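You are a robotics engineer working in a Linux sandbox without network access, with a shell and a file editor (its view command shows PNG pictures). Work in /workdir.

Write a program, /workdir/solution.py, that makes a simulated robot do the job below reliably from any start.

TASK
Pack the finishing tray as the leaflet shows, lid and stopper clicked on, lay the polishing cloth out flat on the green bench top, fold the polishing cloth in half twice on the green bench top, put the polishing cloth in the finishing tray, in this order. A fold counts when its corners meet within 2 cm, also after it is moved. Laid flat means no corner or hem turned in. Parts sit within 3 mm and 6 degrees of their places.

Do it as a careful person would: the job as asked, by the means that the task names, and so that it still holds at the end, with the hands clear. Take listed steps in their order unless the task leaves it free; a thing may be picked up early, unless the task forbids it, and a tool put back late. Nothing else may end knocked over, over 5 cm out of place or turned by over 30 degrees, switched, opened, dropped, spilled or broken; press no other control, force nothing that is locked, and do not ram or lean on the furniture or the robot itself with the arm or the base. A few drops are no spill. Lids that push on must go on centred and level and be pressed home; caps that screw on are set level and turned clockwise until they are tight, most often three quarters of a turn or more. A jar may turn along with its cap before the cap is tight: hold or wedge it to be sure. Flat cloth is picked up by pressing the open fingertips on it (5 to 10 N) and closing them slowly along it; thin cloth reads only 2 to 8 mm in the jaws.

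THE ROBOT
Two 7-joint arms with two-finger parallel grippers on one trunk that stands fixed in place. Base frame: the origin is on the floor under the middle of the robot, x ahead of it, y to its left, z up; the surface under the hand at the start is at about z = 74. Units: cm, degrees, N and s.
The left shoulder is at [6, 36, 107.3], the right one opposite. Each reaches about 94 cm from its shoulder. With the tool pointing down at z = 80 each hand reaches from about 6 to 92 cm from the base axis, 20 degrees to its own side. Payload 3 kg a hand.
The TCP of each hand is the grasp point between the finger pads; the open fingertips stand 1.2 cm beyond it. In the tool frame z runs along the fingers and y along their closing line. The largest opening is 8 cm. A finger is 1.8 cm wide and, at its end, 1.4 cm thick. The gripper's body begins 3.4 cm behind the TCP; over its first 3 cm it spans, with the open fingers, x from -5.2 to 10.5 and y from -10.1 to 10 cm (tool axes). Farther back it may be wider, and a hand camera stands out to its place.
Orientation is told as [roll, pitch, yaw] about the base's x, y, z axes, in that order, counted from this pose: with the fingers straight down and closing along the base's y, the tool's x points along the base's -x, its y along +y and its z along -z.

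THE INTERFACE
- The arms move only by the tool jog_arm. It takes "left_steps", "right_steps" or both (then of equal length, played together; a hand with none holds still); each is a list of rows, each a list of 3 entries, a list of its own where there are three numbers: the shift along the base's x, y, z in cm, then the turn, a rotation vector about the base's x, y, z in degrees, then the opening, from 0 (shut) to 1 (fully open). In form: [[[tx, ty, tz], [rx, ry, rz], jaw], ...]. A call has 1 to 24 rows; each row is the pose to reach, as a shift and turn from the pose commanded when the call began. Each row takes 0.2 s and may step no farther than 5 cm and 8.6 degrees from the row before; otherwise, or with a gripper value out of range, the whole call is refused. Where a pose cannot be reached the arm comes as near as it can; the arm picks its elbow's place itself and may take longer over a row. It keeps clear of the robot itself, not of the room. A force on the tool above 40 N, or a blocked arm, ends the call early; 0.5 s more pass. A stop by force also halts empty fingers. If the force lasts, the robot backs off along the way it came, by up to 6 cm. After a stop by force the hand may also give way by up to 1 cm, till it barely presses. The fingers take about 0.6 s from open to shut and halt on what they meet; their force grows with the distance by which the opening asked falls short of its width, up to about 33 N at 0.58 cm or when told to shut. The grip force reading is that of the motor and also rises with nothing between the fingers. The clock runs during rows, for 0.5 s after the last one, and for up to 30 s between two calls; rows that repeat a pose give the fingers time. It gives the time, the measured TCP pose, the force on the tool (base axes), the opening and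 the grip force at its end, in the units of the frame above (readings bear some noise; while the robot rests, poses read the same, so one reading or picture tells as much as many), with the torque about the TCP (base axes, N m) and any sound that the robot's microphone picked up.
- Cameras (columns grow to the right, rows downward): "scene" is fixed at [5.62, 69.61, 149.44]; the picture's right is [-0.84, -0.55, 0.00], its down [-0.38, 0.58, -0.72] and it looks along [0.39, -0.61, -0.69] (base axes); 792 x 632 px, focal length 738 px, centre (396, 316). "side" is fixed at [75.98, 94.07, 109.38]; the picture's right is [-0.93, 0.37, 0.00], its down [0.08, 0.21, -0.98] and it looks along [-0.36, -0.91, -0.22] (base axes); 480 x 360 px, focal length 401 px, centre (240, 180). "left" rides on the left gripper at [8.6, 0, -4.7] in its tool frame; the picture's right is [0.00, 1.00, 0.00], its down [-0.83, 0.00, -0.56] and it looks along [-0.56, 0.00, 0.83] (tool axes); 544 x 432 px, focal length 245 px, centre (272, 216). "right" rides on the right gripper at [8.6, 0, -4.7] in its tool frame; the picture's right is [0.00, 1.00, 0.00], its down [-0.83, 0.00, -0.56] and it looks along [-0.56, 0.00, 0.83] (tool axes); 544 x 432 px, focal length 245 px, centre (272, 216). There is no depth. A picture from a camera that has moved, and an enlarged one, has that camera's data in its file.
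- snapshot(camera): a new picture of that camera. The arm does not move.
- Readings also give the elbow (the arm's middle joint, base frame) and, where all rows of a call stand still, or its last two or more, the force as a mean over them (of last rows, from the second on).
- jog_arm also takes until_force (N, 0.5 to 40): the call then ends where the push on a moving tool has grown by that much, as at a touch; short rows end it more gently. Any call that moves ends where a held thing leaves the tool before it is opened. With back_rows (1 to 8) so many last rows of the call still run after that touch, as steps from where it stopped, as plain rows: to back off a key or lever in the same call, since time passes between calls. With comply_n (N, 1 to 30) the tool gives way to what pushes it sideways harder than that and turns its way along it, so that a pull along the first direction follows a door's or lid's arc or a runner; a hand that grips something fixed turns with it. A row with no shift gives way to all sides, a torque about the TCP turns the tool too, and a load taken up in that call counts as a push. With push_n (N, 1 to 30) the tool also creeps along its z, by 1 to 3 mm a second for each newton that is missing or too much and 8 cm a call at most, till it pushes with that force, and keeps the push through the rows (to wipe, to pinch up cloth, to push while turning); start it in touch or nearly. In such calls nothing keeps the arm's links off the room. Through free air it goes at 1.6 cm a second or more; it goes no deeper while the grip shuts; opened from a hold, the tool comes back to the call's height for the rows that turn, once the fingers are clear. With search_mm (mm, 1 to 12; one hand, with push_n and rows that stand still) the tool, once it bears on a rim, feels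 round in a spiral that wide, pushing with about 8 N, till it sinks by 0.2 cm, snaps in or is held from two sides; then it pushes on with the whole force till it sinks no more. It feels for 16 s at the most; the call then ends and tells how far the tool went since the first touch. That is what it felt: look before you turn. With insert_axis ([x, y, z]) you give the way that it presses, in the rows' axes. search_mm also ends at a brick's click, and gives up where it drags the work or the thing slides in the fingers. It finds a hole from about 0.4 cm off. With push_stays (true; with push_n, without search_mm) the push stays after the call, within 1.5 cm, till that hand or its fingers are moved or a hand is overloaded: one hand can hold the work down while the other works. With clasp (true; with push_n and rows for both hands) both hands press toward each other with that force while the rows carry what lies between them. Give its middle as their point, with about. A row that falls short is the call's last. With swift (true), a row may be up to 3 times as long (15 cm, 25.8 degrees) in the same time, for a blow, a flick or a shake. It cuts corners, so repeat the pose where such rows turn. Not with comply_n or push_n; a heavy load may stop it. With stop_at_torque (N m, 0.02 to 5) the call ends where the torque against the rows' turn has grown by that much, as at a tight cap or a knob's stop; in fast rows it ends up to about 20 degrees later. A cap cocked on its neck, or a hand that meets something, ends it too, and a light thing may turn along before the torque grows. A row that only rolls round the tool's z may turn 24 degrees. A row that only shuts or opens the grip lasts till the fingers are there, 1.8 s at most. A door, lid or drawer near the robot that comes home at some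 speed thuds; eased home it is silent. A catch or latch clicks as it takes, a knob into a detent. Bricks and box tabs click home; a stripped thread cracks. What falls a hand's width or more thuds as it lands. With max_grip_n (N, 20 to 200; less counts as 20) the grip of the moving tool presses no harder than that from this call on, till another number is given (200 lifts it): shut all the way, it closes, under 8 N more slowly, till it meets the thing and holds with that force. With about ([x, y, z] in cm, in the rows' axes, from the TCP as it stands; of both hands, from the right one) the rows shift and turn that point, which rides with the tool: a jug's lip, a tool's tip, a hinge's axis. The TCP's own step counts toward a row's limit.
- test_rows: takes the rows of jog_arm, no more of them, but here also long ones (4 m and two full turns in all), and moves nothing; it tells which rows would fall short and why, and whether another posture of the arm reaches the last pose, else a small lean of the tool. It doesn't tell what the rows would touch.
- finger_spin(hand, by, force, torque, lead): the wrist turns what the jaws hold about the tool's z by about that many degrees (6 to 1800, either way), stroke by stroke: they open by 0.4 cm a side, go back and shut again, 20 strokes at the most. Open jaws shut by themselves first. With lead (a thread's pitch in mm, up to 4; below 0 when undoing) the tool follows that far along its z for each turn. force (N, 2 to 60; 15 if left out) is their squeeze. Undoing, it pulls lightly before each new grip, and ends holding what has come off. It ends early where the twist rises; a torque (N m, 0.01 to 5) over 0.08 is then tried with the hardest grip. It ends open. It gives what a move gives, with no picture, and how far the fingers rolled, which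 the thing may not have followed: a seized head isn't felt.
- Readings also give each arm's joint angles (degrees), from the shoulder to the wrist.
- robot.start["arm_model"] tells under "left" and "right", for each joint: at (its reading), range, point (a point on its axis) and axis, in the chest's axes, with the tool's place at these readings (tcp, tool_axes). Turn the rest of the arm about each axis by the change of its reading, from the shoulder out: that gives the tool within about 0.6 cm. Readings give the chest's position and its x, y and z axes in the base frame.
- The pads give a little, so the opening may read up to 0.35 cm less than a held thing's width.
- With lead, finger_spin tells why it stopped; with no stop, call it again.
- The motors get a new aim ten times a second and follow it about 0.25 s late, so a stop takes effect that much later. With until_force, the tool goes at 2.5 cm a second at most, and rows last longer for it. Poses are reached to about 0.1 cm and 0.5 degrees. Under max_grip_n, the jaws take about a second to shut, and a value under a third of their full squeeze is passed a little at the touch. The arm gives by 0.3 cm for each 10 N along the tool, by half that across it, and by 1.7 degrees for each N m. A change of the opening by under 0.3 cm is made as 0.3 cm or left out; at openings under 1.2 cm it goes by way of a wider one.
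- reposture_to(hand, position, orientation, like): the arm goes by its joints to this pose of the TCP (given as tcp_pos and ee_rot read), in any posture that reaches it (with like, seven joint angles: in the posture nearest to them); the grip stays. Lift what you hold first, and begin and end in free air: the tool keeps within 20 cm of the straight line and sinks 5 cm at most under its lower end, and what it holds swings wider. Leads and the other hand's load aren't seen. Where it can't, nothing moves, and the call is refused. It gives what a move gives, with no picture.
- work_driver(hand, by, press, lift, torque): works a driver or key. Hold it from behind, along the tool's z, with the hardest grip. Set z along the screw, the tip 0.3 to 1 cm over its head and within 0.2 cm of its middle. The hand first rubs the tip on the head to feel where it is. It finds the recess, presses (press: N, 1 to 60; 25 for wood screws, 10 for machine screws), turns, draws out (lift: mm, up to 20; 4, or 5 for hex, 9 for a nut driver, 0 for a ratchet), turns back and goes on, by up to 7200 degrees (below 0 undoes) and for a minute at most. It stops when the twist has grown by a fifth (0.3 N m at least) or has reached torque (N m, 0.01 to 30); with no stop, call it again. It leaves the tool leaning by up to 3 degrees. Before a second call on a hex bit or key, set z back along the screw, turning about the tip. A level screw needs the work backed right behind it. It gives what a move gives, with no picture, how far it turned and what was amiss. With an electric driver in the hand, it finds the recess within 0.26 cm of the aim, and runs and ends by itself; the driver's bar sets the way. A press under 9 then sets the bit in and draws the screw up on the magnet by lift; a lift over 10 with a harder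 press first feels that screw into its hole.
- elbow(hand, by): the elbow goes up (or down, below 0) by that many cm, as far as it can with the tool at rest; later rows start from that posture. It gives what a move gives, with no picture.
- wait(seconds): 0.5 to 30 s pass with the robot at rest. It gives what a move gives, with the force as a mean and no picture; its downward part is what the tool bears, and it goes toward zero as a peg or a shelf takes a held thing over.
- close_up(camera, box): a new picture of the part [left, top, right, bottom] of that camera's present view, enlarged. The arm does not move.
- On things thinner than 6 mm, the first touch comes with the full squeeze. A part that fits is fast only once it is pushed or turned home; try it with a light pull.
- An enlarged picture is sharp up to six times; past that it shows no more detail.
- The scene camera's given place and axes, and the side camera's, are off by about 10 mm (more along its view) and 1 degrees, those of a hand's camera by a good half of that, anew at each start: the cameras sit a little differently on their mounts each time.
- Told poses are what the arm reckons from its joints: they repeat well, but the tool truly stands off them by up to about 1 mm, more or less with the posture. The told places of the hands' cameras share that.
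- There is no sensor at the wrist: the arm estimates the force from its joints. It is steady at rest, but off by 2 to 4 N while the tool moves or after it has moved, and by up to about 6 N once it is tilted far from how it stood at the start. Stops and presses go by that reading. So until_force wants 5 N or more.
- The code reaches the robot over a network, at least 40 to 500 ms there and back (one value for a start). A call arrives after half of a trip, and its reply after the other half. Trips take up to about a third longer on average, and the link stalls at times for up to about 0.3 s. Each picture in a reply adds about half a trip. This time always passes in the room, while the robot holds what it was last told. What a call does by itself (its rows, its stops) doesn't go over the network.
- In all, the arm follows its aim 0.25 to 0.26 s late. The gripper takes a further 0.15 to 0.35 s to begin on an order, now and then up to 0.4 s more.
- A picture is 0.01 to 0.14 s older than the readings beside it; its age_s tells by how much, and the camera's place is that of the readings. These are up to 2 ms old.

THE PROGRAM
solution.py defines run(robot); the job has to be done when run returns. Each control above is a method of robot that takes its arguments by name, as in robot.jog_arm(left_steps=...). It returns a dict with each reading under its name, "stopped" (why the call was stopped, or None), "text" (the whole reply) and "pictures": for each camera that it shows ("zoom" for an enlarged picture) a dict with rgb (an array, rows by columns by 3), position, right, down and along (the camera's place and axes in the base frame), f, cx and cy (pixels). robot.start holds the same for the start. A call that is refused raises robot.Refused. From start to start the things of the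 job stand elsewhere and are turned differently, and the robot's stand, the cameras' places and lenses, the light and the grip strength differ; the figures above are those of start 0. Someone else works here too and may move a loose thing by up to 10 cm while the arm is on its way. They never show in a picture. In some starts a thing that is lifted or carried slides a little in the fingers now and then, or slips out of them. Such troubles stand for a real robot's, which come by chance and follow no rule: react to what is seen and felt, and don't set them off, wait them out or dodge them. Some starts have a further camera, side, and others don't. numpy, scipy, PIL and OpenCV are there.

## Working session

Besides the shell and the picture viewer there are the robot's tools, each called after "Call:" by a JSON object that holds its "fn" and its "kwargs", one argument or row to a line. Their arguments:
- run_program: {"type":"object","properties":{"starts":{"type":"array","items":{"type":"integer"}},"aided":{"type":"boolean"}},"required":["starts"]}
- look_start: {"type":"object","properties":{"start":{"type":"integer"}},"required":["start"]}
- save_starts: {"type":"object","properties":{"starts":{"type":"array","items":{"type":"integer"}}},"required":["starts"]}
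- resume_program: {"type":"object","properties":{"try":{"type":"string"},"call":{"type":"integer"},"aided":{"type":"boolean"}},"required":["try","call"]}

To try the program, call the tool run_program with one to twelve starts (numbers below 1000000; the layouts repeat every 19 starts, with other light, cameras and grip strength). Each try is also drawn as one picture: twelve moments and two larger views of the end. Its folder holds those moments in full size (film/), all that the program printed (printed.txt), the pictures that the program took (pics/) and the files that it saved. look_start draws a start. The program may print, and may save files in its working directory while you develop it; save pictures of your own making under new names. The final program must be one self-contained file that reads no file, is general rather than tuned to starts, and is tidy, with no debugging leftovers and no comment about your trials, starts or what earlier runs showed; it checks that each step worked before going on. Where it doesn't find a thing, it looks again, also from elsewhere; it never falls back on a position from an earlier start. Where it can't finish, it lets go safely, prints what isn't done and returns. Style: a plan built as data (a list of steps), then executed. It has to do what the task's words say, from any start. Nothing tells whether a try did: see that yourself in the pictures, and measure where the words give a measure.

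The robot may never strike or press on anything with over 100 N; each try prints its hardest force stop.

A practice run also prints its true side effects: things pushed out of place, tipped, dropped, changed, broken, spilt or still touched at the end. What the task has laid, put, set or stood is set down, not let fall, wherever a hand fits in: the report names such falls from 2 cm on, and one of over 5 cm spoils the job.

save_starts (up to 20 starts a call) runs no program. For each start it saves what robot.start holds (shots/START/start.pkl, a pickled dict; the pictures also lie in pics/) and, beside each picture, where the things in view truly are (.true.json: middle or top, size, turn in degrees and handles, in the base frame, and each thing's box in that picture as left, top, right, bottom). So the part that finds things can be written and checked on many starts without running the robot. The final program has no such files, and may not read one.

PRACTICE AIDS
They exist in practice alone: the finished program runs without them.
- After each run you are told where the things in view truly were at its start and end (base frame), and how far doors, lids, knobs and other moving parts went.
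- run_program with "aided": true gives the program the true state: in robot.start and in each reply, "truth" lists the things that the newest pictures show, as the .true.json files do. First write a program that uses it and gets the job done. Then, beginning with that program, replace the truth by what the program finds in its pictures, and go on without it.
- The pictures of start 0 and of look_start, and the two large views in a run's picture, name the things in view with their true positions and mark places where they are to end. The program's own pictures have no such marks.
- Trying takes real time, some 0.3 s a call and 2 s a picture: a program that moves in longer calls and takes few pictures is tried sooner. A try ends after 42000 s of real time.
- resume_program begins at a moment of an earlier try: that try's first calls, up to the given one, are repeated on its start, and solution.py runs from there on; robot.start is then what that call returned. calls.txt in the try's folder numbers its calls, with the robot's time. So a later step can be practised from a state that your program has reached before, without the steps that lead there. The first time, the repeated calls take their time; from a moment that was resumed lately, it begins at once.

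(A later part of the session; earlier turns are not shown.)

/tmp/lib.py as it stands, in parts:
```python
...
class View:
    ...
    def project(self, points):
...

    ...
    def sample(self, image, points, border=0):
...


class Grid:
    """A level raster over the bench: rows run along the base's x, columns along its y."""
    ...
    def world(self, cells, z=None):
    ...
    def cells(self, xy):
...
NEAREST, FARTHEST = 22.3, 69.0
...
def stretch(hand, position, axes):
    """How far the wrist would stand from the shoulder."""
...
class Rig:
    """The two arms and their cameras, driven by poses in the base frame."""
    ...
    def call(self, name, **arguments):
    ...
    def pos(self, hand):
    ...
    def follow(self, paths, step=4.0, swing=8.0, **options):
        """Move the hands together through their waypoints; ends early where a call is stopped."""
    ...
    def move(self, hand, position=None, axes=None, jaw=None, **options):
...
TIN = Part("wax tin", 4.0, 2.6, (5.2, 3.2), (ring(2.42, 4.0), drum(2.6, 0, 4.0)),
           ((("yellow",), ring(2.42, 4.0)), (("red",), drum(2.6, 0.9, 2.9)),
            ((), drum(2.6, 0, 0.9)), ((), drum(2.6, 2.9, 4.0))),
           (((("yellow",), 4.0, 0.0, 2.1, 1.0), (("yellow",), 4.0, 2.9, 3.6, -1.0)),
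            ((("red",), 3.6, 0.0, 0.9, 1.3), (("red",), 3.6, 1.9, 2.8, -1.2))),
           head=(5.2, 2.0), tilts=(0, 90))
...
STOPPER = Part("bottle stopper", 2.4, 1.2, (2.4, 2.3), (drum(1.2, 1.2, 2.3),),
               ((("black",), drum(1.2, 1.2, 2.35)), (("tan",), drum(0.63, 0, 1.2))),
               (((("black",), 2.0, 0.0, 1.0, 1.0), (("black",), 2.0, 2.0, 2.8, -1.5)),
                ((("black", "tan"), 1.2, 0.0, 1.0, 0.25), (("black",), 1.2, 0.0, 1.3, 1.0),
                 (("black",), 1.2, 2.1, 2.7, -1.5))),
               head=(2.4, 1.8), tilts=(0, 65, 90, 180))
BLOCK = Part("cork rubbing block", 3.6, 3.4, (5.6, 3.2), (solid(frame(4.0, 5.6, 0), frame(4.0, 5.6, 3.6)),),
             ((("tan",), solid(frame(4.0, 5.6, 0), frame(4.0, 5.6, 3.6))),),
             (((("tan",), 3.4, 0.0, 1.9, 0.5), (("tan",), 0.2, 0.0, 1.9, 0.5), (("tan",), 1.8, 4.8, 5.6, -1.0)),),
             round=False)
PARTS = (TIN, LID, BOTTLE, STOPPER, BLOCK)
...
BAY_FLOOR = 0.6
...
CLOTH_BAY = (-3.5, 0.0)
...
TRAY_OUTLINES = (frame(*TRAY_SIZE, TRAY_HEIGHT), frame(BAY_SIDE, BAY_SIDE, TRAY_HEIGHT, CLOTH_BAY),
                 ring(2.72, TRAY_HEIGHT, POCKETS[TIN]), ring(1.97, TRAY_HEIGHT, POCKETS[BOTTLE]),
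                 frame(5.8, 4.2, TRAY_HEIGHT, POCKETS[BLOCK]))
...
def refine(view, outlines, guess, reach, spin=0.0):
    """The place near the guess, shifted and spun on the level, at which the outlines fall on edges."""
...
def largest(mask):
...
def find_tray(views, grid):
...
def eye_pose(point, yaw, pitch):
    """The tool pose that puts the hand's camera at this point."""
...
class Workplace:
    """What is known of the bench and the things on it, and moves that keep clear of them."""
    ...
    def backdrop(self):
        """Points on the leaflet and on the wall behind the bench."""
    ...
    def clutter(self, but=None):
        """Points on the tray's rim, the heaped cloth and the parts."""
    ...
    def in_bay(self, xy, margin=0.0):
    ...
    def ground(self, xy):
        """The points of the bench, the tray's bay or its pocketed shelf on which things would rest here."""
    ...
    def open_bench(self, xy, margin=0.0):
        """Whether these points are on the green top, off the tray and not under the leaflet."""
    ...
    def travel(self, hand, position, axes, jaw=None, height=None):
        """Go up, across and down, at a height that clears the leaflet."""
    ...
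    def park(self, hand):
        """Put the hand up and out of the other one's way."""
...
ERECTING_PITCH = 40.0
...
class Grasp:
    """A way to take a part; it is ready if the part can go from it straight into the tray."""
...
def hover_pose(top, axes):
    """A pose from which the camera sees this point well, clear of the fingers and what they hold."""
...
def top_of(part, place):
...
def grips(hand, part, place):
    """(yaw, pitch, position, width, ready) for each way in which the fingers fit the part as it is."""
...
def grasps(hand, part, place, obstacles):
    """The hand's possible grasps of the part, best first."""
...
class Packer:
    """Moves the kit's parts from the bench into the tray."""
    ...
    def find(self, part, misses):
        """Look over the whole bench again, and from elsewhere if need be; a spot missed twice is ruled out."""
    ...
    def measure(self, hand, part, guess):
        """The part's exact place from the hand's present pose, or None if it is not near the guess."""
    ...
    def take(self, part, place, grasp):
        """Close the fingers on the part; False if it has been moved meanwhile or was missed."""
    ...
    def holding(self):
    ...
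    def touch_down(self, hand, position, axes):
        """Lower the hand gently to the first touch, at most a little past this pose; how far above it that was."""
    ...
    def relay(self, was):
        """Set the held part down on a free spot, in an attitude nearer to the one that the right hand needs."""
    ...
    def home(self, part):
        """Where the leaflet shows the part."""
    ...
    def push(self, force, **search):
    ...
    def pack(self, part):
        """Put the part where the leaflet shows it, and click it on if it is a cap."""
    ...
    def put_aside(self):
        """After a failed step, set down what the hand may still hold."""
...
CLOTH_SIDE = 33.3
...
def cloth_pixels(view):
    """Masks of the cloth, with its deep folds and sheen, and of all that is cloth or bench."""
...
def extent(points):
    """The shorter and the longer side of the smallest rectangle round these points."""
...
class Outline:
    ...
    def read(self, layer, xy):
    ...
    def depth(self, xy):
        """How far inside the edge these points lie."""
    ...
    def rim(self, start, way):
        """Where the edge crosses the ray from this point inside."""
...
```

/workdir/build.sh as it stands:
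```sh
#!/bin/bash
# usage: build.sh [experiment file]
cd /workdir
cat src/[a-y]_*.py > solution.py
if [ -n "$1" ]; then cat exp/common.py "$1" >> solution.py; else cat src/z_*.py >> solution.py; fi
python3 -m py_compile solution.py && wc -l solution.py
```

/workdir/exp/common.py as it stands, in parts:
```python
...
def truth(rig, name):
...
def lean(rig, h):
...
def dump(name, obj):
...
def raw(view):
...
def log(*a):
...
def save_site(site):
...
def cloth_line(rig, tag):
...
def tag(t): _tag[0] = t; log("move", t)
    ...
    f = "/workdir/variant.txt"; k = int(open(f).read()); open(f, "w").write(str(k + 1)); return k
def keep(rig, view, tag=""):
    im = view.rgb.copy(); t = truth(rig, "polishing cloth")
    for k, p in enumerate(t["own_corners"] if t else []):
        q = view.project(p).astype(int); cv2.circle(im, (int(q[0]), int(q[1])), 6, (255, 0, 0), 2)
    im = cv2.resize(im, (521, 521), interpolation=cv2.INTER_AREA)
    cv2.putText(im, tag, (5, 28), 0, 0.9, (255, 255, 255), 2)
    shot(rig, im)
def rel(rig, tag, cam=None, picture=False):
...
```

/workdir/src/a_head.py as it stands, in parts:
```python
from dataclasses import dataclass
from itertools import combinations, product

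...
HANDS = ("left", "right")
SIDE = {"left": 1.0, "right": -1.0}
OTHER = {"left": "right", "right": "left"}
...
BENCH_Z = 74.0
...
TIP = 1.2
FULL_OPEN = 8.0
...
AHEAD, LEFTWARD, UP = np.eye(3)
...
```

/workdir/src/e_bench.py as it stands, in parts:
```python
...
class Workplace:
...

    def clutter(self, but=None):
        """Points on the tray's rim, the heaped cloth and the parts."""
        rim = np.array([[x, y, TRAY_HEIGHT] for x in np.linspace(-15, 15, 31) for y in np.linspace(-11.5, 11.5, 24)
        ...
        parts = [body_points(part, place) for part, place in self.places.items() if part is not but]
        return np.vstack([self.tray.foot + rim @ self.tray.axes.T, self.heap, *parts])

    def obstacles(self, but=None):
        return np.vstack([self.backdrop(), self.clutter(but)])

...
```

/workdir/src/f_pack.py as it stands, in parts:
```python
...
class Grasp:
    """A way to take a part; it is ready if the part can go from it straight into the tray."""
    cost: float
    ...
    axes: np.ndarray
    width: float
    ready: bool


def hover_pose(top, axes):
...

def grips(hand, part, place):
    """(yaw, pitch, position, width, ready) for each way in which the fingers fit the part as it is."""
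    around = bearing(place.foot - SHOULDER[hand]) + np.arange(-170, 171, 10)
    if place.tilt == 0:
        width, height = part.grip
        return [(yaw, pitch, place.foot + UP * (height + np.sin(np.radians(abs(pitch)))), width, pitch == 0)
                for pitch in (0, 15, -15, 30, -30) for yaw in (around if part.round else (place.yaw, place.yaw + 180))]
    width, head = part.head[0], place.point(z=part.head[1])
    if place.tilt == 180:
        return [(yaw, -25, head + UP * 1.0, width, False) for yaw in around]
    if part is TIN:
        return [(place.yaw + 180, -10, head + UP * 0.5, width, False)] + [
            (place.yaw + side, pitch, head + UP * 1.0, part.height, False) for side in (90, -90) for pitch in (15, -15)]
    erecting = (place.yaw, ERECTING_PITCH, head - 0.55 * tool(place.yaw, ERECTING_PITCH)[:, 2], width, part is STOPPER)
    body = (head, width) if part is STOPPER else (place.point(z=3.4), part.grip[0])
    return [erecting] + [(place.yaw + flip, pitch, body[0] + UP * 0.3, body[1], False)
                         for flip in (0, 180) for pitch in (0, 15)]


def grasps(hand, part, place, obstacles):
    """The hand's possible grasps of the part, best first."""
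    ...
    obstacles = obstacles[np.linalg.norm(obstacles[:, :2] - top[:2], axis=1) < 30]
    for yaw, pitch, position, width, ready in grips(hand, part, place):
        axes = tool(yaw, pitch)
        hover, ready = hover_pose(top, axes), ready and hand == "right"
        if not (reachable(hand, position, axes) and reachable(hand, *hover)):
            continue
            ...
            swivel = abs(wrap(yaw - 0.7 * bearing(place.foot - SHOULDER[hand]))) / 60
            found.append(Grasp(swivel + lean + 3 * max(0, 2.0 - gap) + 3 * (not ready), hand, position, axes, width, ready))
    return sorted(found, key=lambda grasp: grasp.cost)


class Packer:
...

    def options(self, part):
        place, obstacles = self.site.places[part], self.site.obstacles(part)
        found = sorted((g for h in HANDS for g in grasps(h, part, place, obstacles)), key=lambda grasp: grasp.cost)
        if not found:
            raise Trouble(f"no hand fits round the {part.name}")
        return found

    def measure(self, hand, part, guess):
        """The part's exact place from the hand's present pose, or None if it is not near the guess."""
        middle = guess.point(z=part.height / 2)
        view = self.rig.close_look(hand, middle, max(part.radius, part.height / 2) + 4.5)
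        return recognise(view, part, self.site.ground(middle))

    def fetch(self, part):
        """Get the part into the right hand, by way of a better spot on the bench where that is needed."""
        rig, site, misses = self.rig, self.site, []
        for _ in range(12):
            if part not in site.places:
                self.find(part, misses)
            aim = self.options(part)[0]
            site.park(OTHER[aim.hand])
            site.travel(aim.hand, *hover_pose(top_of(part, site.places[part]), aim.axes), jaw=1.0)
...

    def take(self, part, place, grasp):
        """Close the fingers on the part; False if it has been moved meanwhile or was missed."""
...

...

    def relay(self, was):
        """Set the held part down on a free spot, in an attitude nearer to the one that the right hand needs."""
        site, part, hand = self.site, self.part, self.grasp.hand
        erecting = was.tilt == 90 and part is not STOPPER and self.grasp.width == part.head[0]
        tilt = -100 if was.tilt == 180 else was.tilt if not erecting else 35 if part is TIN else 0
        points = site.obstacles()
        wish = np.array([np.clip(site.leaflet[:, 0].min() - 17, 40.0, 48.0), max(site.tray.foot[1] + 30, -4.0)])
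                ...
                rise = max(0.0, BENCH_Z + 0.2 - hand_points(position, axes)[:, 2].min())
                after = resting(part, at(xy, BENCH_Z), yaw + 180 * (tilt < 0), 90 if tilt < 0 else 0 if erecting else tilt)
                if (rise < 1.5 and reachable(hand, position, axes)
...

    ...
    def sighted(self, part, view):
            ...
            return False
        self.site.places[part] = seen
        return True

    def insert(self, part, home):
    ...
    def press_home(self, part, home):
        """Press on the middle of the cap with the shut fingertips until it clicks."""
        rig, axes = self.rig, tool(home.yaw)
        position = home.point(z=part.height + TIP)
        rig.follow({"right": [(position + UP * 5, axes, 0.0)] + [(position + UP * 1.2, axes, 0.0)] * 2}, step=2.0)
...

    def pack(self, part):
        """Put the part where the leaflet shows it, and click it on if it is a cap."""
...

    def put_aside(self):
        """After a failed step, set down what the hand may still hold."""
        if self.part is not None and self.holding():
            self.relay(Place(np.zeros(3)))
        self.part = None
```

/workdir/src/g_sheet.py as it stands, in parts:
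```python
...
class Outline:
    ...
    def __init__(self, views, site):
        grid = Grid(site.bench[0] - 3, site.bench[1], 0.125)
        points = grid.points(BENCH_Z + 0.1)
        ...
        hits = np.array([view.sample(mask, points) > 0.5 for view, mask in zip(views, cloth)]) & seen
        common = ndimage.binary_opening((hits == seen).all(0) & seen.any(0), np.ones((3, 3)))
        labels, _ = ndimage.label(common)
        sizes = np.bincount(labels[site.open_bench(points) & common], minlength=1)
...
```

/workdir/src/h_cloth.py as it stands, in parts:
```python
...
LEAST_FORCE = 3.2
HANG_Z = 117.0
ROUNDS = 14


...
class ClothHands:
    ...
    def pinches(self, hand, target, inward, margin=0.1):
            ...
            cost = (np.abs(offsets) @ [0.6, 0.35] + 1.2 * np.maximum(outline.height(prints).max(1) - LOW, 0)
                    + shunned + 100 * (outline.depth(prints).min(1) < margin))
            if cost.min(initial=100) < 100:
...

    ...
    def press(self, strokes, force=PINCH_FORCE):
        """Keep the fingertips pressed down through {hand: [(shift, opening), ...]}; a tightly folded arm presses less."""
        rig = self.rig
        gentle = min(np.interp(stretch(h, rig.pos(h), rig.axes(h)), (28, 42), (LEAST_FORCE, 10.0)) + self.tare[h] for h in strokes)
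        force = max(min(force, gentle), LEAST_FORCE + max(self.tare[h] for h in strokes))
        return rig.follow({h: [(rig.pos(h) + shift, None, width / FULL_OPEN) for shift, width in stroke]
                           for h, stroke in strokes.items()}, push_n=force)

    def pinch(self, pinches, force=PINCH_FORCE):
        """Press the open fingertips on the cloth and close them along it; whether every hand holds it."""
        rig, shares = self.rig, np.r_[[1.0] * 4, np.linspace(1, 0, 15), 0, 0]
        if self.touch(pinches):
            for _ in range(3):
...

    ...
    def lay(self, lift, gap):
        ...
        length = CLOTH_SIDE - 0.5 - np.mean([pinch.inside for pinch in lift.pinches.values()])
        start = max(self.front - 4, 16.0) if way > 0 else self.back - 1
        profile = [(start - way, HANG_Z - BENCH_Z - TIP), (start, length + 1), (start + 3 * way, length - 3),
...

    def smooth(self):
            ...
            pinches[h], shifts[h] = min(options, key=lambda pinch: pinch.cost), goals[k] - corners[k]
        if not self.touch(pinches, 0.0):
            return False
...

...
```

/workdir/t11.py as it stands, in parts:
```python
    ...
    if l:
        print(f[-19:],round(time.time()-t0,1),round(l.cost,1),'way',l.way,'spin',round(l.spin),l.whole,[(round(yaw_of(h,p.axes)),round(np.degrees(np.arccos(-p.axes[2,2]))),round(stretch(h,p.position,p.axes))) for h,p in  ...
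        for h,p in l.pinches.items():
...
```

```bash
cd /workdir && cp -r src src_old4 && cat > src/i_fold.py <<'EOF'


# ---------------------------------------------------------------- folding and stowing the cloth

HALF_HANG = CLOTH_SIDE / 2 - 2.0
DRAG = 27.0
SPINE_OPENING = 4.6
SPINE_DEPTH = 3.0


@dataclass(frozen=True, eq=False)
class Fold:
    """The corners between which the crease runs, the way it is carried, how it is pinched, and the size that results."""
    sides: tuple
    way: np.ndarray
    opening: float
    force: float
    inset: float
    pitches: tuple
    size: tuple


FIRST_FOLD = Fold(([2, 3], [0, 1]), AHEAD[:2], 4.3, PINCH_FORCE, 1.3, (0, 15, 30), (16.4, 33.4))
SECOND_FOLD = Fold(([1, 2], [0, 3]), -LEFTWARD[:2], 5.6, 10.0, 0.9, (-15,), (16.3, 16.6))


def roomy_y(x, distance):
    """The y at which the right hand, at this x, is that far from its shoulder."""
    return SHOULDER["right"][1] + np.sqrt(max(distance ** 2 - (x - SHOULDER["right"][0]) ** 2, 0.0))


class Folder(ClothHands):
    """Folds the flat cloth along lifted creases and draws it into the tray."""

    def __init__(self, site):
        super().__init__(site)
        self.tolerance = 0.8

    def check_size(self, size, fold, allowance=0.0):
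        """Corners that do not meet make the folded cloth larger by half their distance."""
        excess = size - fold.size
        log("size", size.round(2), "excess", excess.round(2))
        if excess.max() > self.tolerance + allowance or excess.min() < -1.2:
            self.tolerance = min(self.tolerance + 0.1, 1.1)
            raise Trouble("the cloth's corners do not meet")

    def straddle(self, hand, middle, line, fold):
        """A pinch across the crease, where that meets the cloth's edge."""
        outward = SIDE[hand] * line
        spot = self.outline.rim(middle, outward) - fold.inset * outward
        options = [tool(bearing(-outward), pitch) for pitch in fold.pitches]
        axes = next((a for a in options if stretch(hand, fingertips_at(spot, a), a) > 29), options[-1])
        return Pinch(0.0, fingertips_at(spot, axes), axes, fold.opening)

    def landing(self, fold):
        """Where the crease is to come down, so that the hands have room for the step after."""
        if fold is FIRST_FOLD:
            return np.array([self.back - 13.2, max(roomy_y(self.back - 27, 48.0), self.site.tray.foot[1] + 34)])
        bay = self.site.tray.point(CLOTH_BAY)
        return np.array([bay[0], max(roomy_y(bay[0], 44.0), bay[1] + 26)])

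    def fold(self, fold):
        """Pinch up a ridge along the middle, lift it, and lay both halves down behind it."""
        rig, quad = self.rig, self.outline.quad()
        ends = [quad[side].mean(0) for side in fold.sides]
        line, landing, pole = unit(ends[0] - ends[1]), self.landing(fold), at(across(fold.way), 0)
        pinches = {h: self.straddle(h, np.mean(ends, 0), line, fold) for h in HANDS}
        if not self.pinch(pinches, fold.force):
            raise Trouble("the crease could not be pinched up")
        centre = np.mean([pinch.position for pinch in pinches.values()], 0)
        spin = turn(UP, wrap(bearing(fold.way) + 90 - bearing(line), 180))

        def path(*profile):
            legs = {h: [] for h in HANDS}
            for (h, pinch), (short, height, opening) in product(pinches.items(), profile):
                middle = np.maximum(landing - short * fold.way, [NEAREST_X, -np.inf])
                position = at(middle, pinch.position[2] + height) + spin @ at(pinch.position - centre, 0)
                axes = turn(pole, self.lean(h, position, spin @ pinch.axes, pole)) @ spin @ pinch.axes
                legs[h].append((position, axes, opening / FULL_OPEN))
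            return legs

        lifted = path((DRAG, HALF_HANG + 2, 0))
        rig.follow({h: [(pinches[h].position + UP * (HALF_HANG - 2), None, None)] + lifted[h] for h in HANDS}, step=2.0)
        rig.call("wait", seconds=1.0)
        rel(rig, "hang")
        rig.follow(path((DRAG - 2, HALF_HANG + 0.5, 0), (DRAG - 12, HALF_HANG - 3.5, 0), (DRAG - 18, HALF_HANG / 2 - 1, 0),
                        (2, 1.2, 0), (0, 0.6, 0)), step=1.6)
        rig.follow(path(*[(-opening / 2, 0.6, opening) for opening in (0.75, 1.5, 2.25, 3, 3, 3, 3)]))
        rig.follow(path((-1.5, 9, 3)), step=1.5)
        self.where = landing - 7 * fold.way
        tag("fold")
        self.check_size(extent(self.look().edge), fold)

    def in_tray(self):
        """Look down into the tray; points of the cloth in and round its bay."""
        site = self.site
        bay = site.tray.point(CLOTH_BAY, BAY_FLOOR + 0.8)
        site.park("left")
        site.travel("right", *eye_pose(bay + UP * 36, 0, 21), jaw=1.0)
        view, grid = self.rig.look("right"), Grid(bay[:2] - 20, bay[:2] + 20, 0.125)
        tray = refine(view, TRAY_OUTLINES, site.tray, 1.5, 2.0)
        site.tray = tray if tray.score > 0.15 else find_tray([view], site.grid) or site.tray
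        points = grid.points(bay[2])
        cloth = (view.sample(cloth_pixels(view)[0], points) > 0.5) & (site.ground(points)[..., 2] < bay[2])
        keep(self.rig, view, bay, "tray %.2f" % tray.score)
        return grid.world(np.argwhere(largest(ndimage.binary_opening(cloth, np.ones((5, 5))))))

    def spine_pinch(self, pitch):
        """A pinch whose inner finger stays on the folded cloth while the outer one sweeps all its layers up."""
        corners = self.outline.quad()[:2]
        outward = across(unit(corners[0] - corners[1]))
        axes = turn(at(across(outward), 0), 3.0) @ tool(bearing(outward) + 90, pitch)
        spot = self.outline.rim(self.outline.centre - 0.7 * AHEAD[:2], outward) - (SPINE_DEPTH - SPINE_OPENING / 2) * outward
        position = at(fingertips_at(spot, axes), BENCH_Z + 0.05 + finger_drop(axes, SPINE_OPENING))
        return Pinch(0.0, position, axes, SPINE_OPENING, drift=-0.465 * at(outward, 0))

    def stow(self):
        """Draw the folded cloth by its spine over the rim and into the tray's bay."""
        rig, site = self.rig, self.site
        self.in_tray()
        bay, inward = site.tray.point(CLOTH_BAY, BAY_FLOOR), -site.tray.axes[:, 1]
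        profile = [bay + along * inward + UP * height for along, height in ((-16, 4.5), (-4, 4.0), (3, 2.5), (6, 0.8))]
        pitch = next((p for p in (0, 5, 10, 15) if all(stretch("right", point + UP * TIP, tool(0, p)) > NEAREST + 0.5
                                                       for point in profile)), 20)
        for _ in range(3):
            site.park("left")
            if self.pinch({"right": self.spine_pinch(pitch)}):
                break
            self.release(["right"])
            self.check_size(extent(self.look().edge), SECOND_FOLD)
        else:
            raise Trouble("the folded cloth could not be pinched up")
        axes = tool(site.tray.yaw, pitch)
        rel(rig, "swept")
        rig.follow({"right": [(point + UP * tip_height(axes), axes, None) for point in profile]}, step=1.5)
        end = rig.pos("right")
        rig.follow({"right": [(end + inward * opening / 2, None, opening / FULL_OPEN) for opening in (1, 2, 3, 3, 3)]
                    + [(end + 1.5 * inward + UP * 6, None, None)]}, step=1.5)
        cloth = self.in_tray()
        if not len(cloth) or not site.in_bay(cloth, -0.5).all():
            raise Trouble("the cloth is not inside the tray's bay")
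        self.check_size(extent(cloth), SECOND_FOLD, 0.8)

    def retrieve(self, cloth):
        """Pinch the cloth up out of the tray and set it down on the bench."""
        rig, site = self.rig, self.site
        spot = cloth[np.argmin(np.linalg.norm(cloth - cloth.mean(0), axis=1))]
        axes = tool(0, self.lean("right", at(spot, 86.0), tool()))
        if not self.pinch({"right": Pinch(0.0, fingertips_at(spot, axes) + UP * BAY_FLOOR, axes, SPINE_OPENING)}):
            raise Trouble("the cloth could not be taken out of the tray")
        high, low = at(self.middle + [8, -14], HANG_Z), at(self.middle + [0, 8], BENCH_Z + 4)
        rig.follow({"right": [(at([high[0], spot[1] + 6], 100), tool(), None), (high, None, None), (low, None, None)]}, step=2.5)
        self.release(["right"])
        self.where = self.middle

    def lay_flat(self):
        """Spread the cloth on the bench, wherever an earlier step has left it."""
        if self.outline is not None:
            cloth = self.in_tray()
            cloth = cloth[self.site.in_bay(cloth, 5.5)]
            if len(cloth) > 500:
                self.retrieve(cloth)
        self.spread()

    def let_go(self):
        """After a failed step, lower what the hands still hold of the cloth, and open them."""
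        rig, hands = self.rig, [h for h in HANDS if self.holds(h)]
        if hands:
            rig.follow({h: [(np.minimum(rig.pos(h), self.site.ground(rig.pos(h)) + UP * 5), None, None)] for h in hands},
                       step=1.0, until_force=10.0)
            self.release(hands)
        self.site.lift_hands()
EOF
cat > src/j_plan.py <<'EOF'


# ---------------------------------------------------------------- the plan

@dataclass
class Step:
    """An action that checks its own result, how to let go after it fails, and how many steps back the plan then resumes."""
    goal: str
    action: Callable
    let_go: Callable
    tries: int
    back: int = 0


def make_plan(site):
    packer, folder = Packer(site), Folder(site)
    return [
        Step("find the things on the bench", site.survey, site.lift_hands, 3),
        *[Step(f"pack the {part.name}", partial(packer.pack, part), packer.put_aside, 6) for part in PARTS],
        Step("lay the cloth out flat", folder.lay_flat, folder.let_go, 4),
        Step("fold the cloth in half", partial(folder.fold, FIRST_FOLD), folder.let_go, 6, back=1),
        Step("fold the cloth in half again", partial(folder.fold, SECOND_FOLD), folder.let_go, 6, back=2),
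        Step("put the cloth in the tray", folder.stow, folder.let_go, 4, back=3),
    ]


def attempt(robot, goal, action):
    """Carry the action out; whether it worked."""
    try:
        action()
    except (Trouble, robot.Refused) as trouble:
        print(f"Could not {goal}: {trouble}")
        log("TROUBLE", goal, trouble)
        return False
    log("DONE", goal)
    return True


def execute(robot, plan):
    """Work through the plan; the steps that remain undone."""
    index = 0
    while index < len(plan):
        step = plan[index]
        if attempt(robot, step.goal, step.action):
            index += 1
            continue
        attempt(robot, "let go", step.let_go)
        step.tries -= 1
        if not step.tries:
            break
        index -= step.back
    return plan[index:]


def run(robot):
    site = Workplace(Rig(robot))
    undone = execute(robot, make_plan(site))
    attempt(robot, "take the hands clear", site.lift_hands)
    print("Not done: " + ", ".join(step.goal for step in undone) if undone else "The job is done.")
EOF
python3 - <<'EOF'
import re
def sub(f,a,b,n=1):
    s=open(f).read(); assert s.count(a)>=1,(f,a); open(f,'w').write(s.replace(a,b) if n==0 else s.replace(a,b,n))
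sub('src/a_head.py','from itertools','from functools import partial\nfrom itertools')
sub('src/a_head.py','product\n','product\nfrom typing import Callable\n')
sub('src/h_cloth.py','HANG_Z = 117.0\n','HANG_Z = 117.0\nNEAREST_X = 16.0\n')
sub('src/h_cloth.py','max(self.front - 4, 16.0)','max(self.front - 4, NEAREST_X)')
sub('src/h_cloth.py','self.touch(pinches, 0.0)','self.touch(pinches)')
sub('exp/common.py','''def keep(rig, view, tag=""):
    im = view.rgb.copy(); t = truth(rig, "polishing cloth")
    for k, p in enumerate(t["own_corners"] if t else []):
        q = view.project(p).astype(int); cv2.circle(im, (int(q[0]), int(q[1])), 6, (255, 0, 0), 2)
    im = cv2.resize(im, (521, 521), interpolation=cv2.INTER_AREA)
''','''def keep(rig, view, point, tag=""):
    g = Grid(point[:2] - 20.8, point[:2] + 20.8, 0.08); im = view.sample(view.rgb, g.points(point[2]))[:521, :521].copy(); t = truth(rig, "polishing cloth")
    for k, p in enumerate(t["own_corners"] if t else []):
        q = g.cells(np.array(p)); cv2.circle(im, (int(q[1]), int(q[0])), 6, (255, 0, 0), 2)
    cloth_line(rig, tag); rig.trays = getattr(rig, "trays", 0) + 1
    dump("tray_%02d" % rig.trays, dict(view=(raw(view), rig.correction["right"]), truth=t))
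''')
EOF
cat > exp/f1.py <<'EOF'
ROUNDS = 10
def run(robot):
    rig = Rig(robot); rig.last_truth = robot.start.get("truth", [])
    site = Workplace(rig); plan = make_plan(site)
    for s in plan[6:]: s.tries = 1
    try:
        left = execute(robot, plan[:6]); save_site(site); log("PACKED", not left, rig.n)
        if not left: left = execute(robot, plan[6:])
        site.lift_hands(); print("undone", [s.goal for s in left])
    except Exception as e:
        print(traceback.format_exc()[-600:]); log("FAILED", repr(e))
EOF
sed -i 's/np.arccos(-p.axes\[2,2\])/np.arccos(min(1,-p.axes[2,2]))/' t11.py
./build.sh exp/f1.py && cat t10.py | head -30 && python3 t11.py runs/041_start0/look_0[1-8].pkl runs/041_start3/look_0[1-8].pkl runs/041_start7/look_0[1-8].pkl
```

```text
2157 solution.py
from dev import *
import time
src=open('exp/common.py').read(); exec(src[src.index('def picture'):src.index('def draw(')])
def site_of(run):
    S=pickle.load(open(f'{run}/site.pkl','rb')); site=Workplace(None); site.bench,site.leaflet,site.tray=S['bench'],S['leaflet'],Place(*S['tray']); return site
def outline(f):
    L=pickle.load(open(f,'rb')); views=[View(p,c) for p,c in L['views']]; site=site_of(os.path.dirname(f))
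    return Outline(views,site),views,L,site
if __name__=='__main__':
    ims=[]
    for f in sys.argv[1:]:
        t0=time.time(); o,views,L,site=outline(f); t1=time.time()
        ims.append(cv2.resize(picture(views[0],o,L['truth'],f[-6:-4]),(400,400),interpolation=cv2.INTER_AREA))
    print(t1-t0,time.time()-t1)
    save('a',tile(ims,5))
_start0/look_01.pkl none
_start0/look_02.pkl 0.5 -12.9 way -1 spin 6 False [(-6, 0, 34), (84, 0, 52)]
_start0/look_03.pkl 0.5 -14.7 way -1 spin 12 False [(10, 0, 38), (100, 0, 49)]
_start0/look_04.pkl 2.1 -9.1 way 1 spin -5 False [(-107, 0, 35), (5, 0, 57)]
_start0/look_05.pkl 0.7 -14.1 way -1 spin -9 False [(9, 15, 37), (9, 0, 50)]
_start0/look_06.pkl 0.8 -14.8 way -1 spin -9 False [(9, 15, 37), (-13, 0, 51)]
_start0/look_07.pkl 0.8 -14.7 way -1 spin -7 False [(7, 15, 37), (-16, 0, 51)]
_start0/look_08.pkl 0.5 -17.6 way -1 spin -108 False [(40, 15, 34), (85, 15, 64)]
_start3/look_01.pkl none
_start3/look_02.pkl 0.9 -11.5 way -1 spin 3 False [(-3, 0, 39), (-26, 0, 61)]
_start3/look_03.pkl 0.9 -12.1 way -1 spin 13 False [(9, 0, 37), (32, 0, 57)]
_start3/look_04.pkl 0.7 -10.8 way -1 spin -3 False [(-20, 0, 36), (70, 15, 58)]
_start3/look_05.pkl 0.1 -17.2 way -1 spin -6 False [(6, 0, 39), (-16, 0, 61)]
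_start3/look_06.pkl 0.2 -15.5 way -1 spin -19 False [(-3, 15, 37), (109, 0, 57)]
_start3/look_07.pkl 0.1 -21.7 way -1 spin -47 False [(-20, 0, 35), (70, 15, 52)]
_start3/look_08.pkl 0.1 -16.9 way -1 spin -47 False [(-43, 0, 36), (92, 15, 53)]
_start7/look_01.pkl 1.6 -2.4 way -1 spin 52 False [(-187, 0, 53), (15, 15, 62)]
_start7/look_02.pkl 1.4 -11.5 way -1 spin 16 False [(-38, 30, 36), (74, 0, 45)]
_start7/look_03.pkl 0.1 -19.4 way -1 spin -57 False [(-33, 15, 33), (12, 15, 55)]
_start7/look_04.pkl 0.1 -21.8 way -1 spin -59 False [(-31, 0, 28), (59, 0, 48)]
_start7/look_05.pkl 0.5 -23.0 way -1 spin 79 False [(-34, 0, 35), (101, 0, 42)]
_start7/look_06.pkl 0.2 -24.5 way -1 spin -77 False [(-103, 0, 46), (32, 15, 40)]
_start7/look_07.pkl 0.8 -14.3 way 1 spin 37 False [(-37, 15, 33), (98, 15, 34)]
_start7/look_08.pkl 0.8 -11.8 way 1 spin -5 False [(27, 30, 36), (27, 0, 43)]
```

View /workdir/v/a.png

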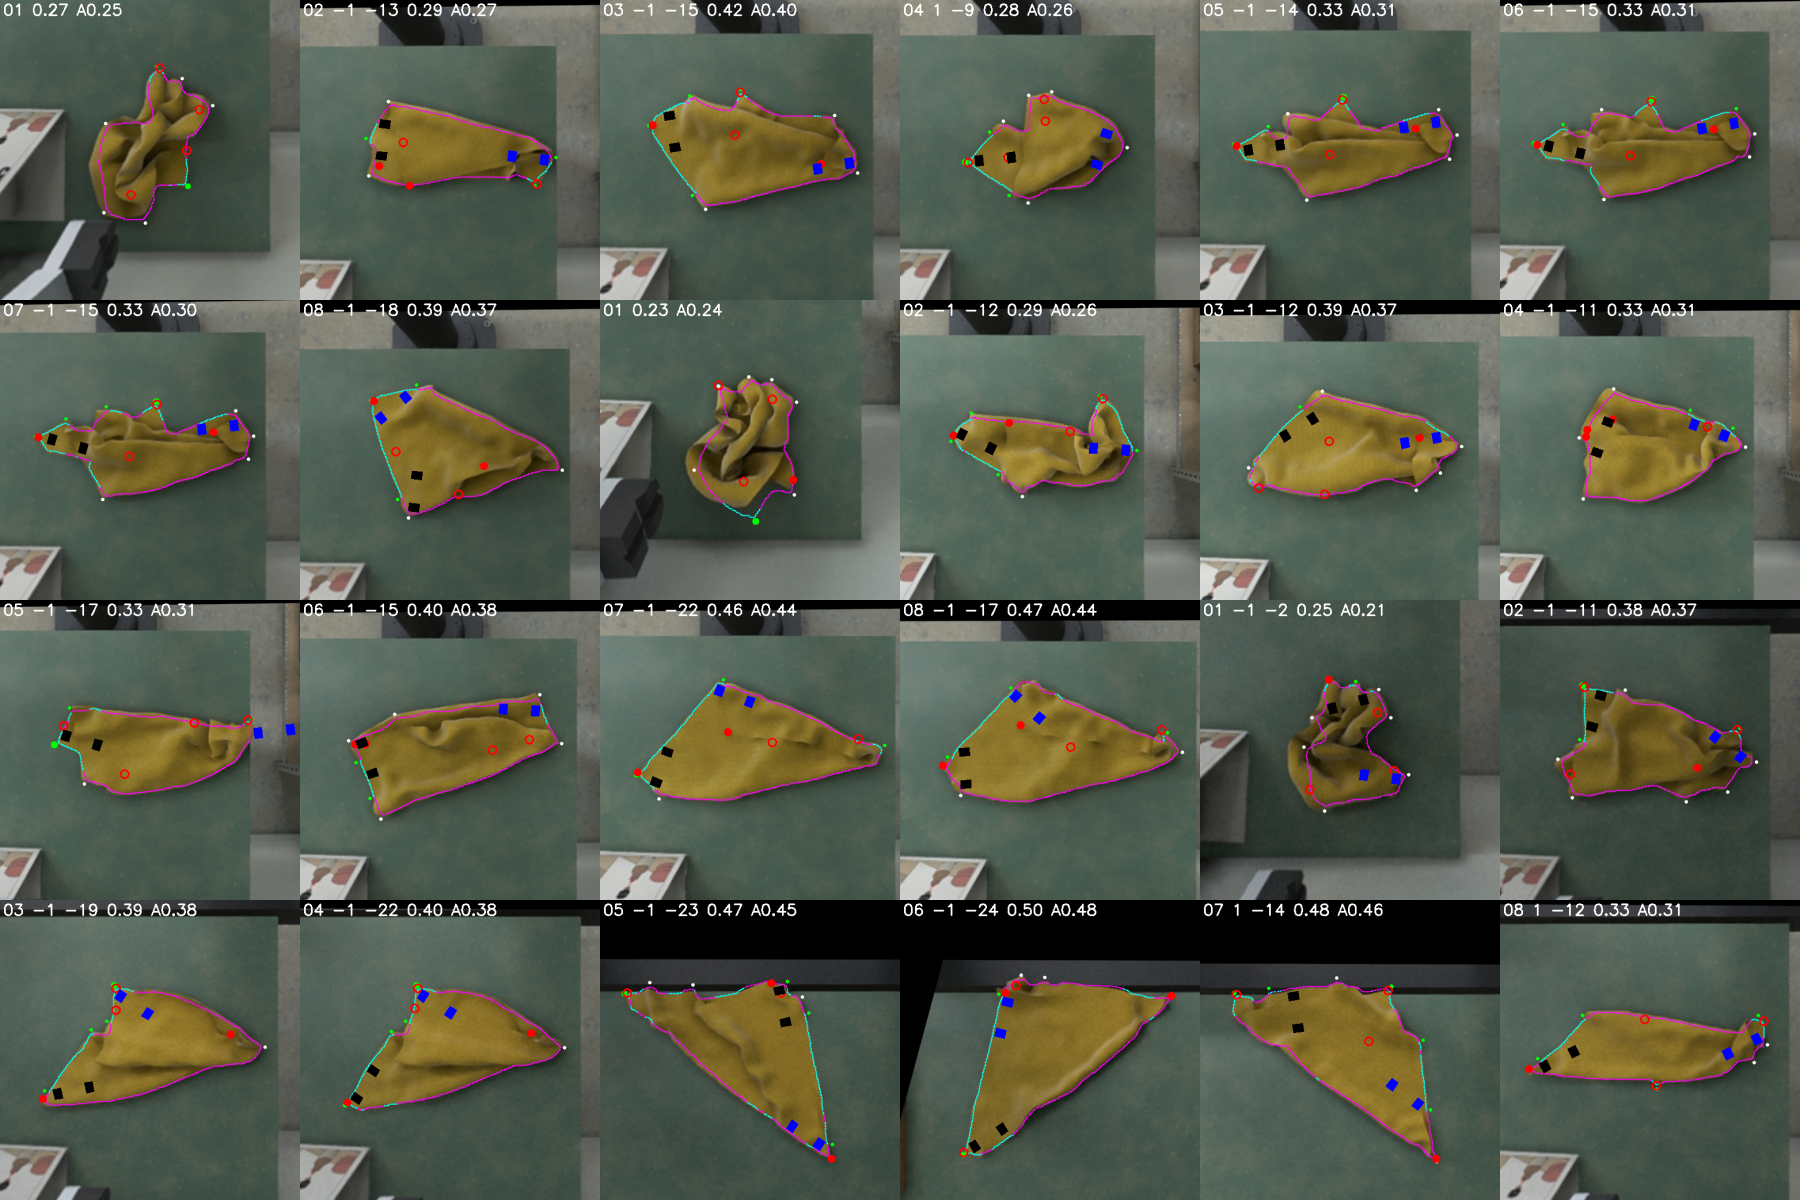

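```bash
cd /workdir && cat > ed.py <<'EOF'
def sub(f,a,b,n=1):
    f=f if '/' in f else __import__('glob').glob('/workdir/src/%s*'%f)[0]
    s=open(f).read(); assert s.count(a)>=1,(f,a); assert n==0 or s.count(a)==1,('many',f,a); open(f,'w').write(s.replace(a,b))
def between(f,a,z,b):
    f=f if '/' in f else __import__('glob').glob('/workdir/src/%s*'%f)[0]
    s=open(f).read(); i=s.index(a); j=s.index(z,i+1) if z else len(s); open(f,'w').write(s[:i]+b+s[j:])
EOF
python3 - <<'EOF'
from ed import *
sub('g_','Grid(site.bench[0] - 3, site.bench[1], 0.125)','Grid(site.bench[0] - 4, site.bench[1] + 4, 0.125)')
sub('g_','''& seen.any(0), np.ones((3, 3)))''','''& seen.any(0), np.ones((3, 3)))
        common &= np.all((points[..., :2] > site.bench[0] - 2) & (points[..., :2] < site.bench[1] + 2), -1)''')
sub('h_','''+ shunned + 100 * (outline.depth(prints).min(1) < margin))''','''+ shunned + 100 * ((outline.depth(prints) < margin) | ~self.site.open_bench(prints)).any(1))''')

# grasps carry the tilt in which the part is to be set down
sub('f_','''    """A way to take a part; it is ready if the part can go from it straight into the tray."""''','''    """A way to take a part and the tilt to set it down in; it is ready if the part can go straight into the tray."""''')
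sub('f_','''    width: float
    ready: bool
''','''    width: float
    tilt: float
    ready: bool
''')
between('f_','def grips(','def grasps(','''def grips(hand, part, place):
    """(yaw, pitch, position, width, tilt to set down in) for each way in which the fingers fit the part as it is."""
    around = bearing(place.foot - SHOULDER[hand]) + np.arange(-170, 171, 10)
    if place.tilt == 0:
        width, height = part.grip
        return [(yaw, pitch, place.foot + UP * (height + np.sin(np.radians(abs(pitch)))), width, 0)
                for pitch in (0, 15, -15, 30, -30) for yaw in (around if part.round else (place.yaw, place.yaw + 180))]
    width, head = part.head[0], place.point(z=part.head[1])
    if place.tilt == 180:
        return [(yaw, pitch, head + UP * 1.0, width, -100 if pitch < -20 else 180) for yaw in around for pitch in (-25, 0, 20)]
    if part is TIN:
        return [(place.yaw + 180, -10, head + UP * 0.5, width, 35)] + [
            (place.yaw + side, pitch, head + UP * 1.0, part.height, 90) for side in (90, -90) for pitch in (15, -15)]
    erecting = (place.yaw, ERECTING_PITCH, head - 0.55 * tool(place.yaw, ERECTING_PITCH)[:, 2], width, 0)
    body = (head, width) if part is STOPPER else (place.point(z=3.4), part.grip[0])
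    return [erecting] + [(place.yaw + flip, pitch, body[0] + UP * 0.3, body[1], place.tilt)
                         for flip in (0, 180) for pitch in (0, 15)]


''')
sub('f_','''    for yaw, pitch, position, width, ready in grips(hand, part, place):
        axes = tool(yaw, pitch)
        hover, ready = hover_pose(top, axes), ready and hand == "right"
''','''    for yaw, pitch, position, width, tilt in grips(hand, part, place):
        axes = tool(yaw, pitch)
        hover = hover_pose(top, axes)
        ready = hand == "right" and (pitch == place.tilt == 0 or part is STOPPER and pitch == ERECTING_PITCH)
''')
sub('f_','''            found.append(Grasp(swivel + lean + 3 * max(0, 2.0 - gap) + 3 * (not ready), hand, position, axes, width, ready))''','''            cost = swivel + lean + 3 * max(0, 2.0 - gap) + 3 * (not ready) + 6 * (tilt == 180)
            found.append(Grasp(cost, hand, position, axes, width, tilt, ready))''')
between('f_','    def options(','    def measure(self','''    def options(self, part):
        """The possible grasps, best first; if there are none, those that brush the top of the heaped cloth."""
        site = self.site
        for give in (0.0, 2.5):
            obstacles = site.obstacles(part, give)
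            found = [grasp for h in HANDS for grasp in grasps(h, part, site.places[part], obstacles)]
            if found:
                break
        return sorted(found, key=lambda grasp: grasp.cost)

    def make_room(self, part):
        """Move the loose part that stands nearest to this one to a free spot."""
        places = self.site.places
        gaps = {other: np.linalg.norm(places[other].foot - places[part].foot) for other in places
                if other is not part and other not in self.packed and self.options(other)}
        if min(gaps.values(), default=np.inf) > 18:
            raise Trouble(f"no hand fits round the {part.name}")
        self.pick_up(min(gaps, key=gaps.get))
        self.relay()

''')
between('f_','    def fetch(','    def take(','''    def pick_up(self, part):
        """Find the part and take it with the hand that suits it best."""
        rig, site, misses = self.rig, self.site, []
        for _ in range(9):
            if part not in site.places:
                self.find(part, misses)
            options = self.options(part)
            if not options:
                self.make_room(part)
                continue
            aim = options[0]
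            site.park(OTHER[aim.hand])
            site.travel(aim.hand, *hover_pose(top_of(part, site.places[part]), aim.axes), jaw=1.0)
            guess = site.places.pop(part)
            place = self.measure(aim.hand, part, guess)
            log("measured", part.name, place, truth(rig, part.name))
            if place is None:
                misses.append(guess.foot[:2])
                continue
            site.places[part] = place
            options = self.options(part)
            near = [g for g in options if g.hand == aim.hand and g.cost < options[0].cost + 1.5
                    and angle_between(g.axes, rig.axes(g.hand)) < 25]
            if near and self.take(part, site.places.pop(part), near[0]):
                return
        raise Trouble(f"the {part.name} could not be picked up")

    def fetch(self, part):
        """Get the part into the right hand, by way of a better spot on the bench where that is needed."""
        for _ in range(5):
            self.pick_up(part)
            if self.grasp.ready:
                return
            self.relay()
        raise Trouble(f"the {part.name} could not be stood up")

''')
sub('f_','''    def relay(self, was):''','''    def relay(self):''')
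sub('f_','''        site, part, hand = self.site, self.part, self.grasp.hand
        erecting = was.tilt == 90 and part is not STOPPER and self.grasp.width == part.head[0]
        tilt = -100 if was.tilt == 180 else was.tilt if not erecting else 35 if part is TIN else 0
''','''        site, part, hand, tilt = self.site, self.part, self.grasp.hand, self.grasp.tilt
''')
sub('f_','''90 if tilt < 0 else 0 if erecting else tilt)''','''90 if tilt < 0 else 0 if tilt < 45 else tilt)''')
between('f_','    def put_aside(',None,'''    def put_aside(self):
        """After a failed step, set down what the hand may still hold: on a free spot, or else where it is."""
        try:
            if self.part is not None and self.holding():
                self.relay()
        finally:
            if self.part is not None and self.holding():
                hand = self.grasp.hand
                self.touch_down(hand, at(self.rig.pos(hand), BENCH_Z + 3), self.rig.axes(hand))
                self.let_go()
            self.part = None
''')
sub('f_','''        self.site.places[part] = seen
        return True
''','''        if part is BLOCK and not self.feel_top(part, home, back_off=True):
            return False
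        self.site.places[part] = seen
        return True

    def feel_top(self, part, home, back_off=False):
        """Whether the shut fingertips meet the part's top at the height that it has in its place."""
        rig, axes = self.rig, tool(self.site.tray.yaw)
        position = home.point(z=part.height + TIP)
        rig.follow({"right": [(position + UP * 5, axes, 0.0)] + [(position + UP * 1.8, axes, 0.0)] * 2}, step=2.0)
        early = self.touch_down("right", position, axes)
        log("felt", part.name, round(early, 2))
        if back_off:
            rig.move("right", position + UP * 4)
        return abs(early) < 0.9
''')
between('f_','''        rig, axes = self.rig, tool(home.yaw)
        position = home.point(z=part.height + TIP)''','    def pack(','''        rig = self.rig
        if self.feel_top(part, home):
            for force in (18.0, 30.0):
                if "snap" not in rig.heard:
                    self.push(force)
        log(part.name, "pressed", rig.heard)
        rig.move("right", rig.pos("right") + UP * 4)

''')
sub('e_','''    def clutter(self, but=None):
        """Points on the tray's rim, the heaped cloth and the parts."""''','''    def clutter(self, but=None, give=0.0):
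        """Points on the tray's rim, the heaped cloth (pressed down by as much as it may give) and the parts."""''')
sub('e_','self.heap, *parts])','self.heap - UP * give, *parts])')
sub('e_','''    def obstacles(self, but=None):
        return np.vstack([self.backdrop(), self.clutter(but)])''','''    def obstacles(self, but=None, give=0.0):
        return np.vstack([self.backdrop(), self.clutter(but, give)])''')
EOF
./build.sh exp/f1.py
```

```text
2197 solution.py
```

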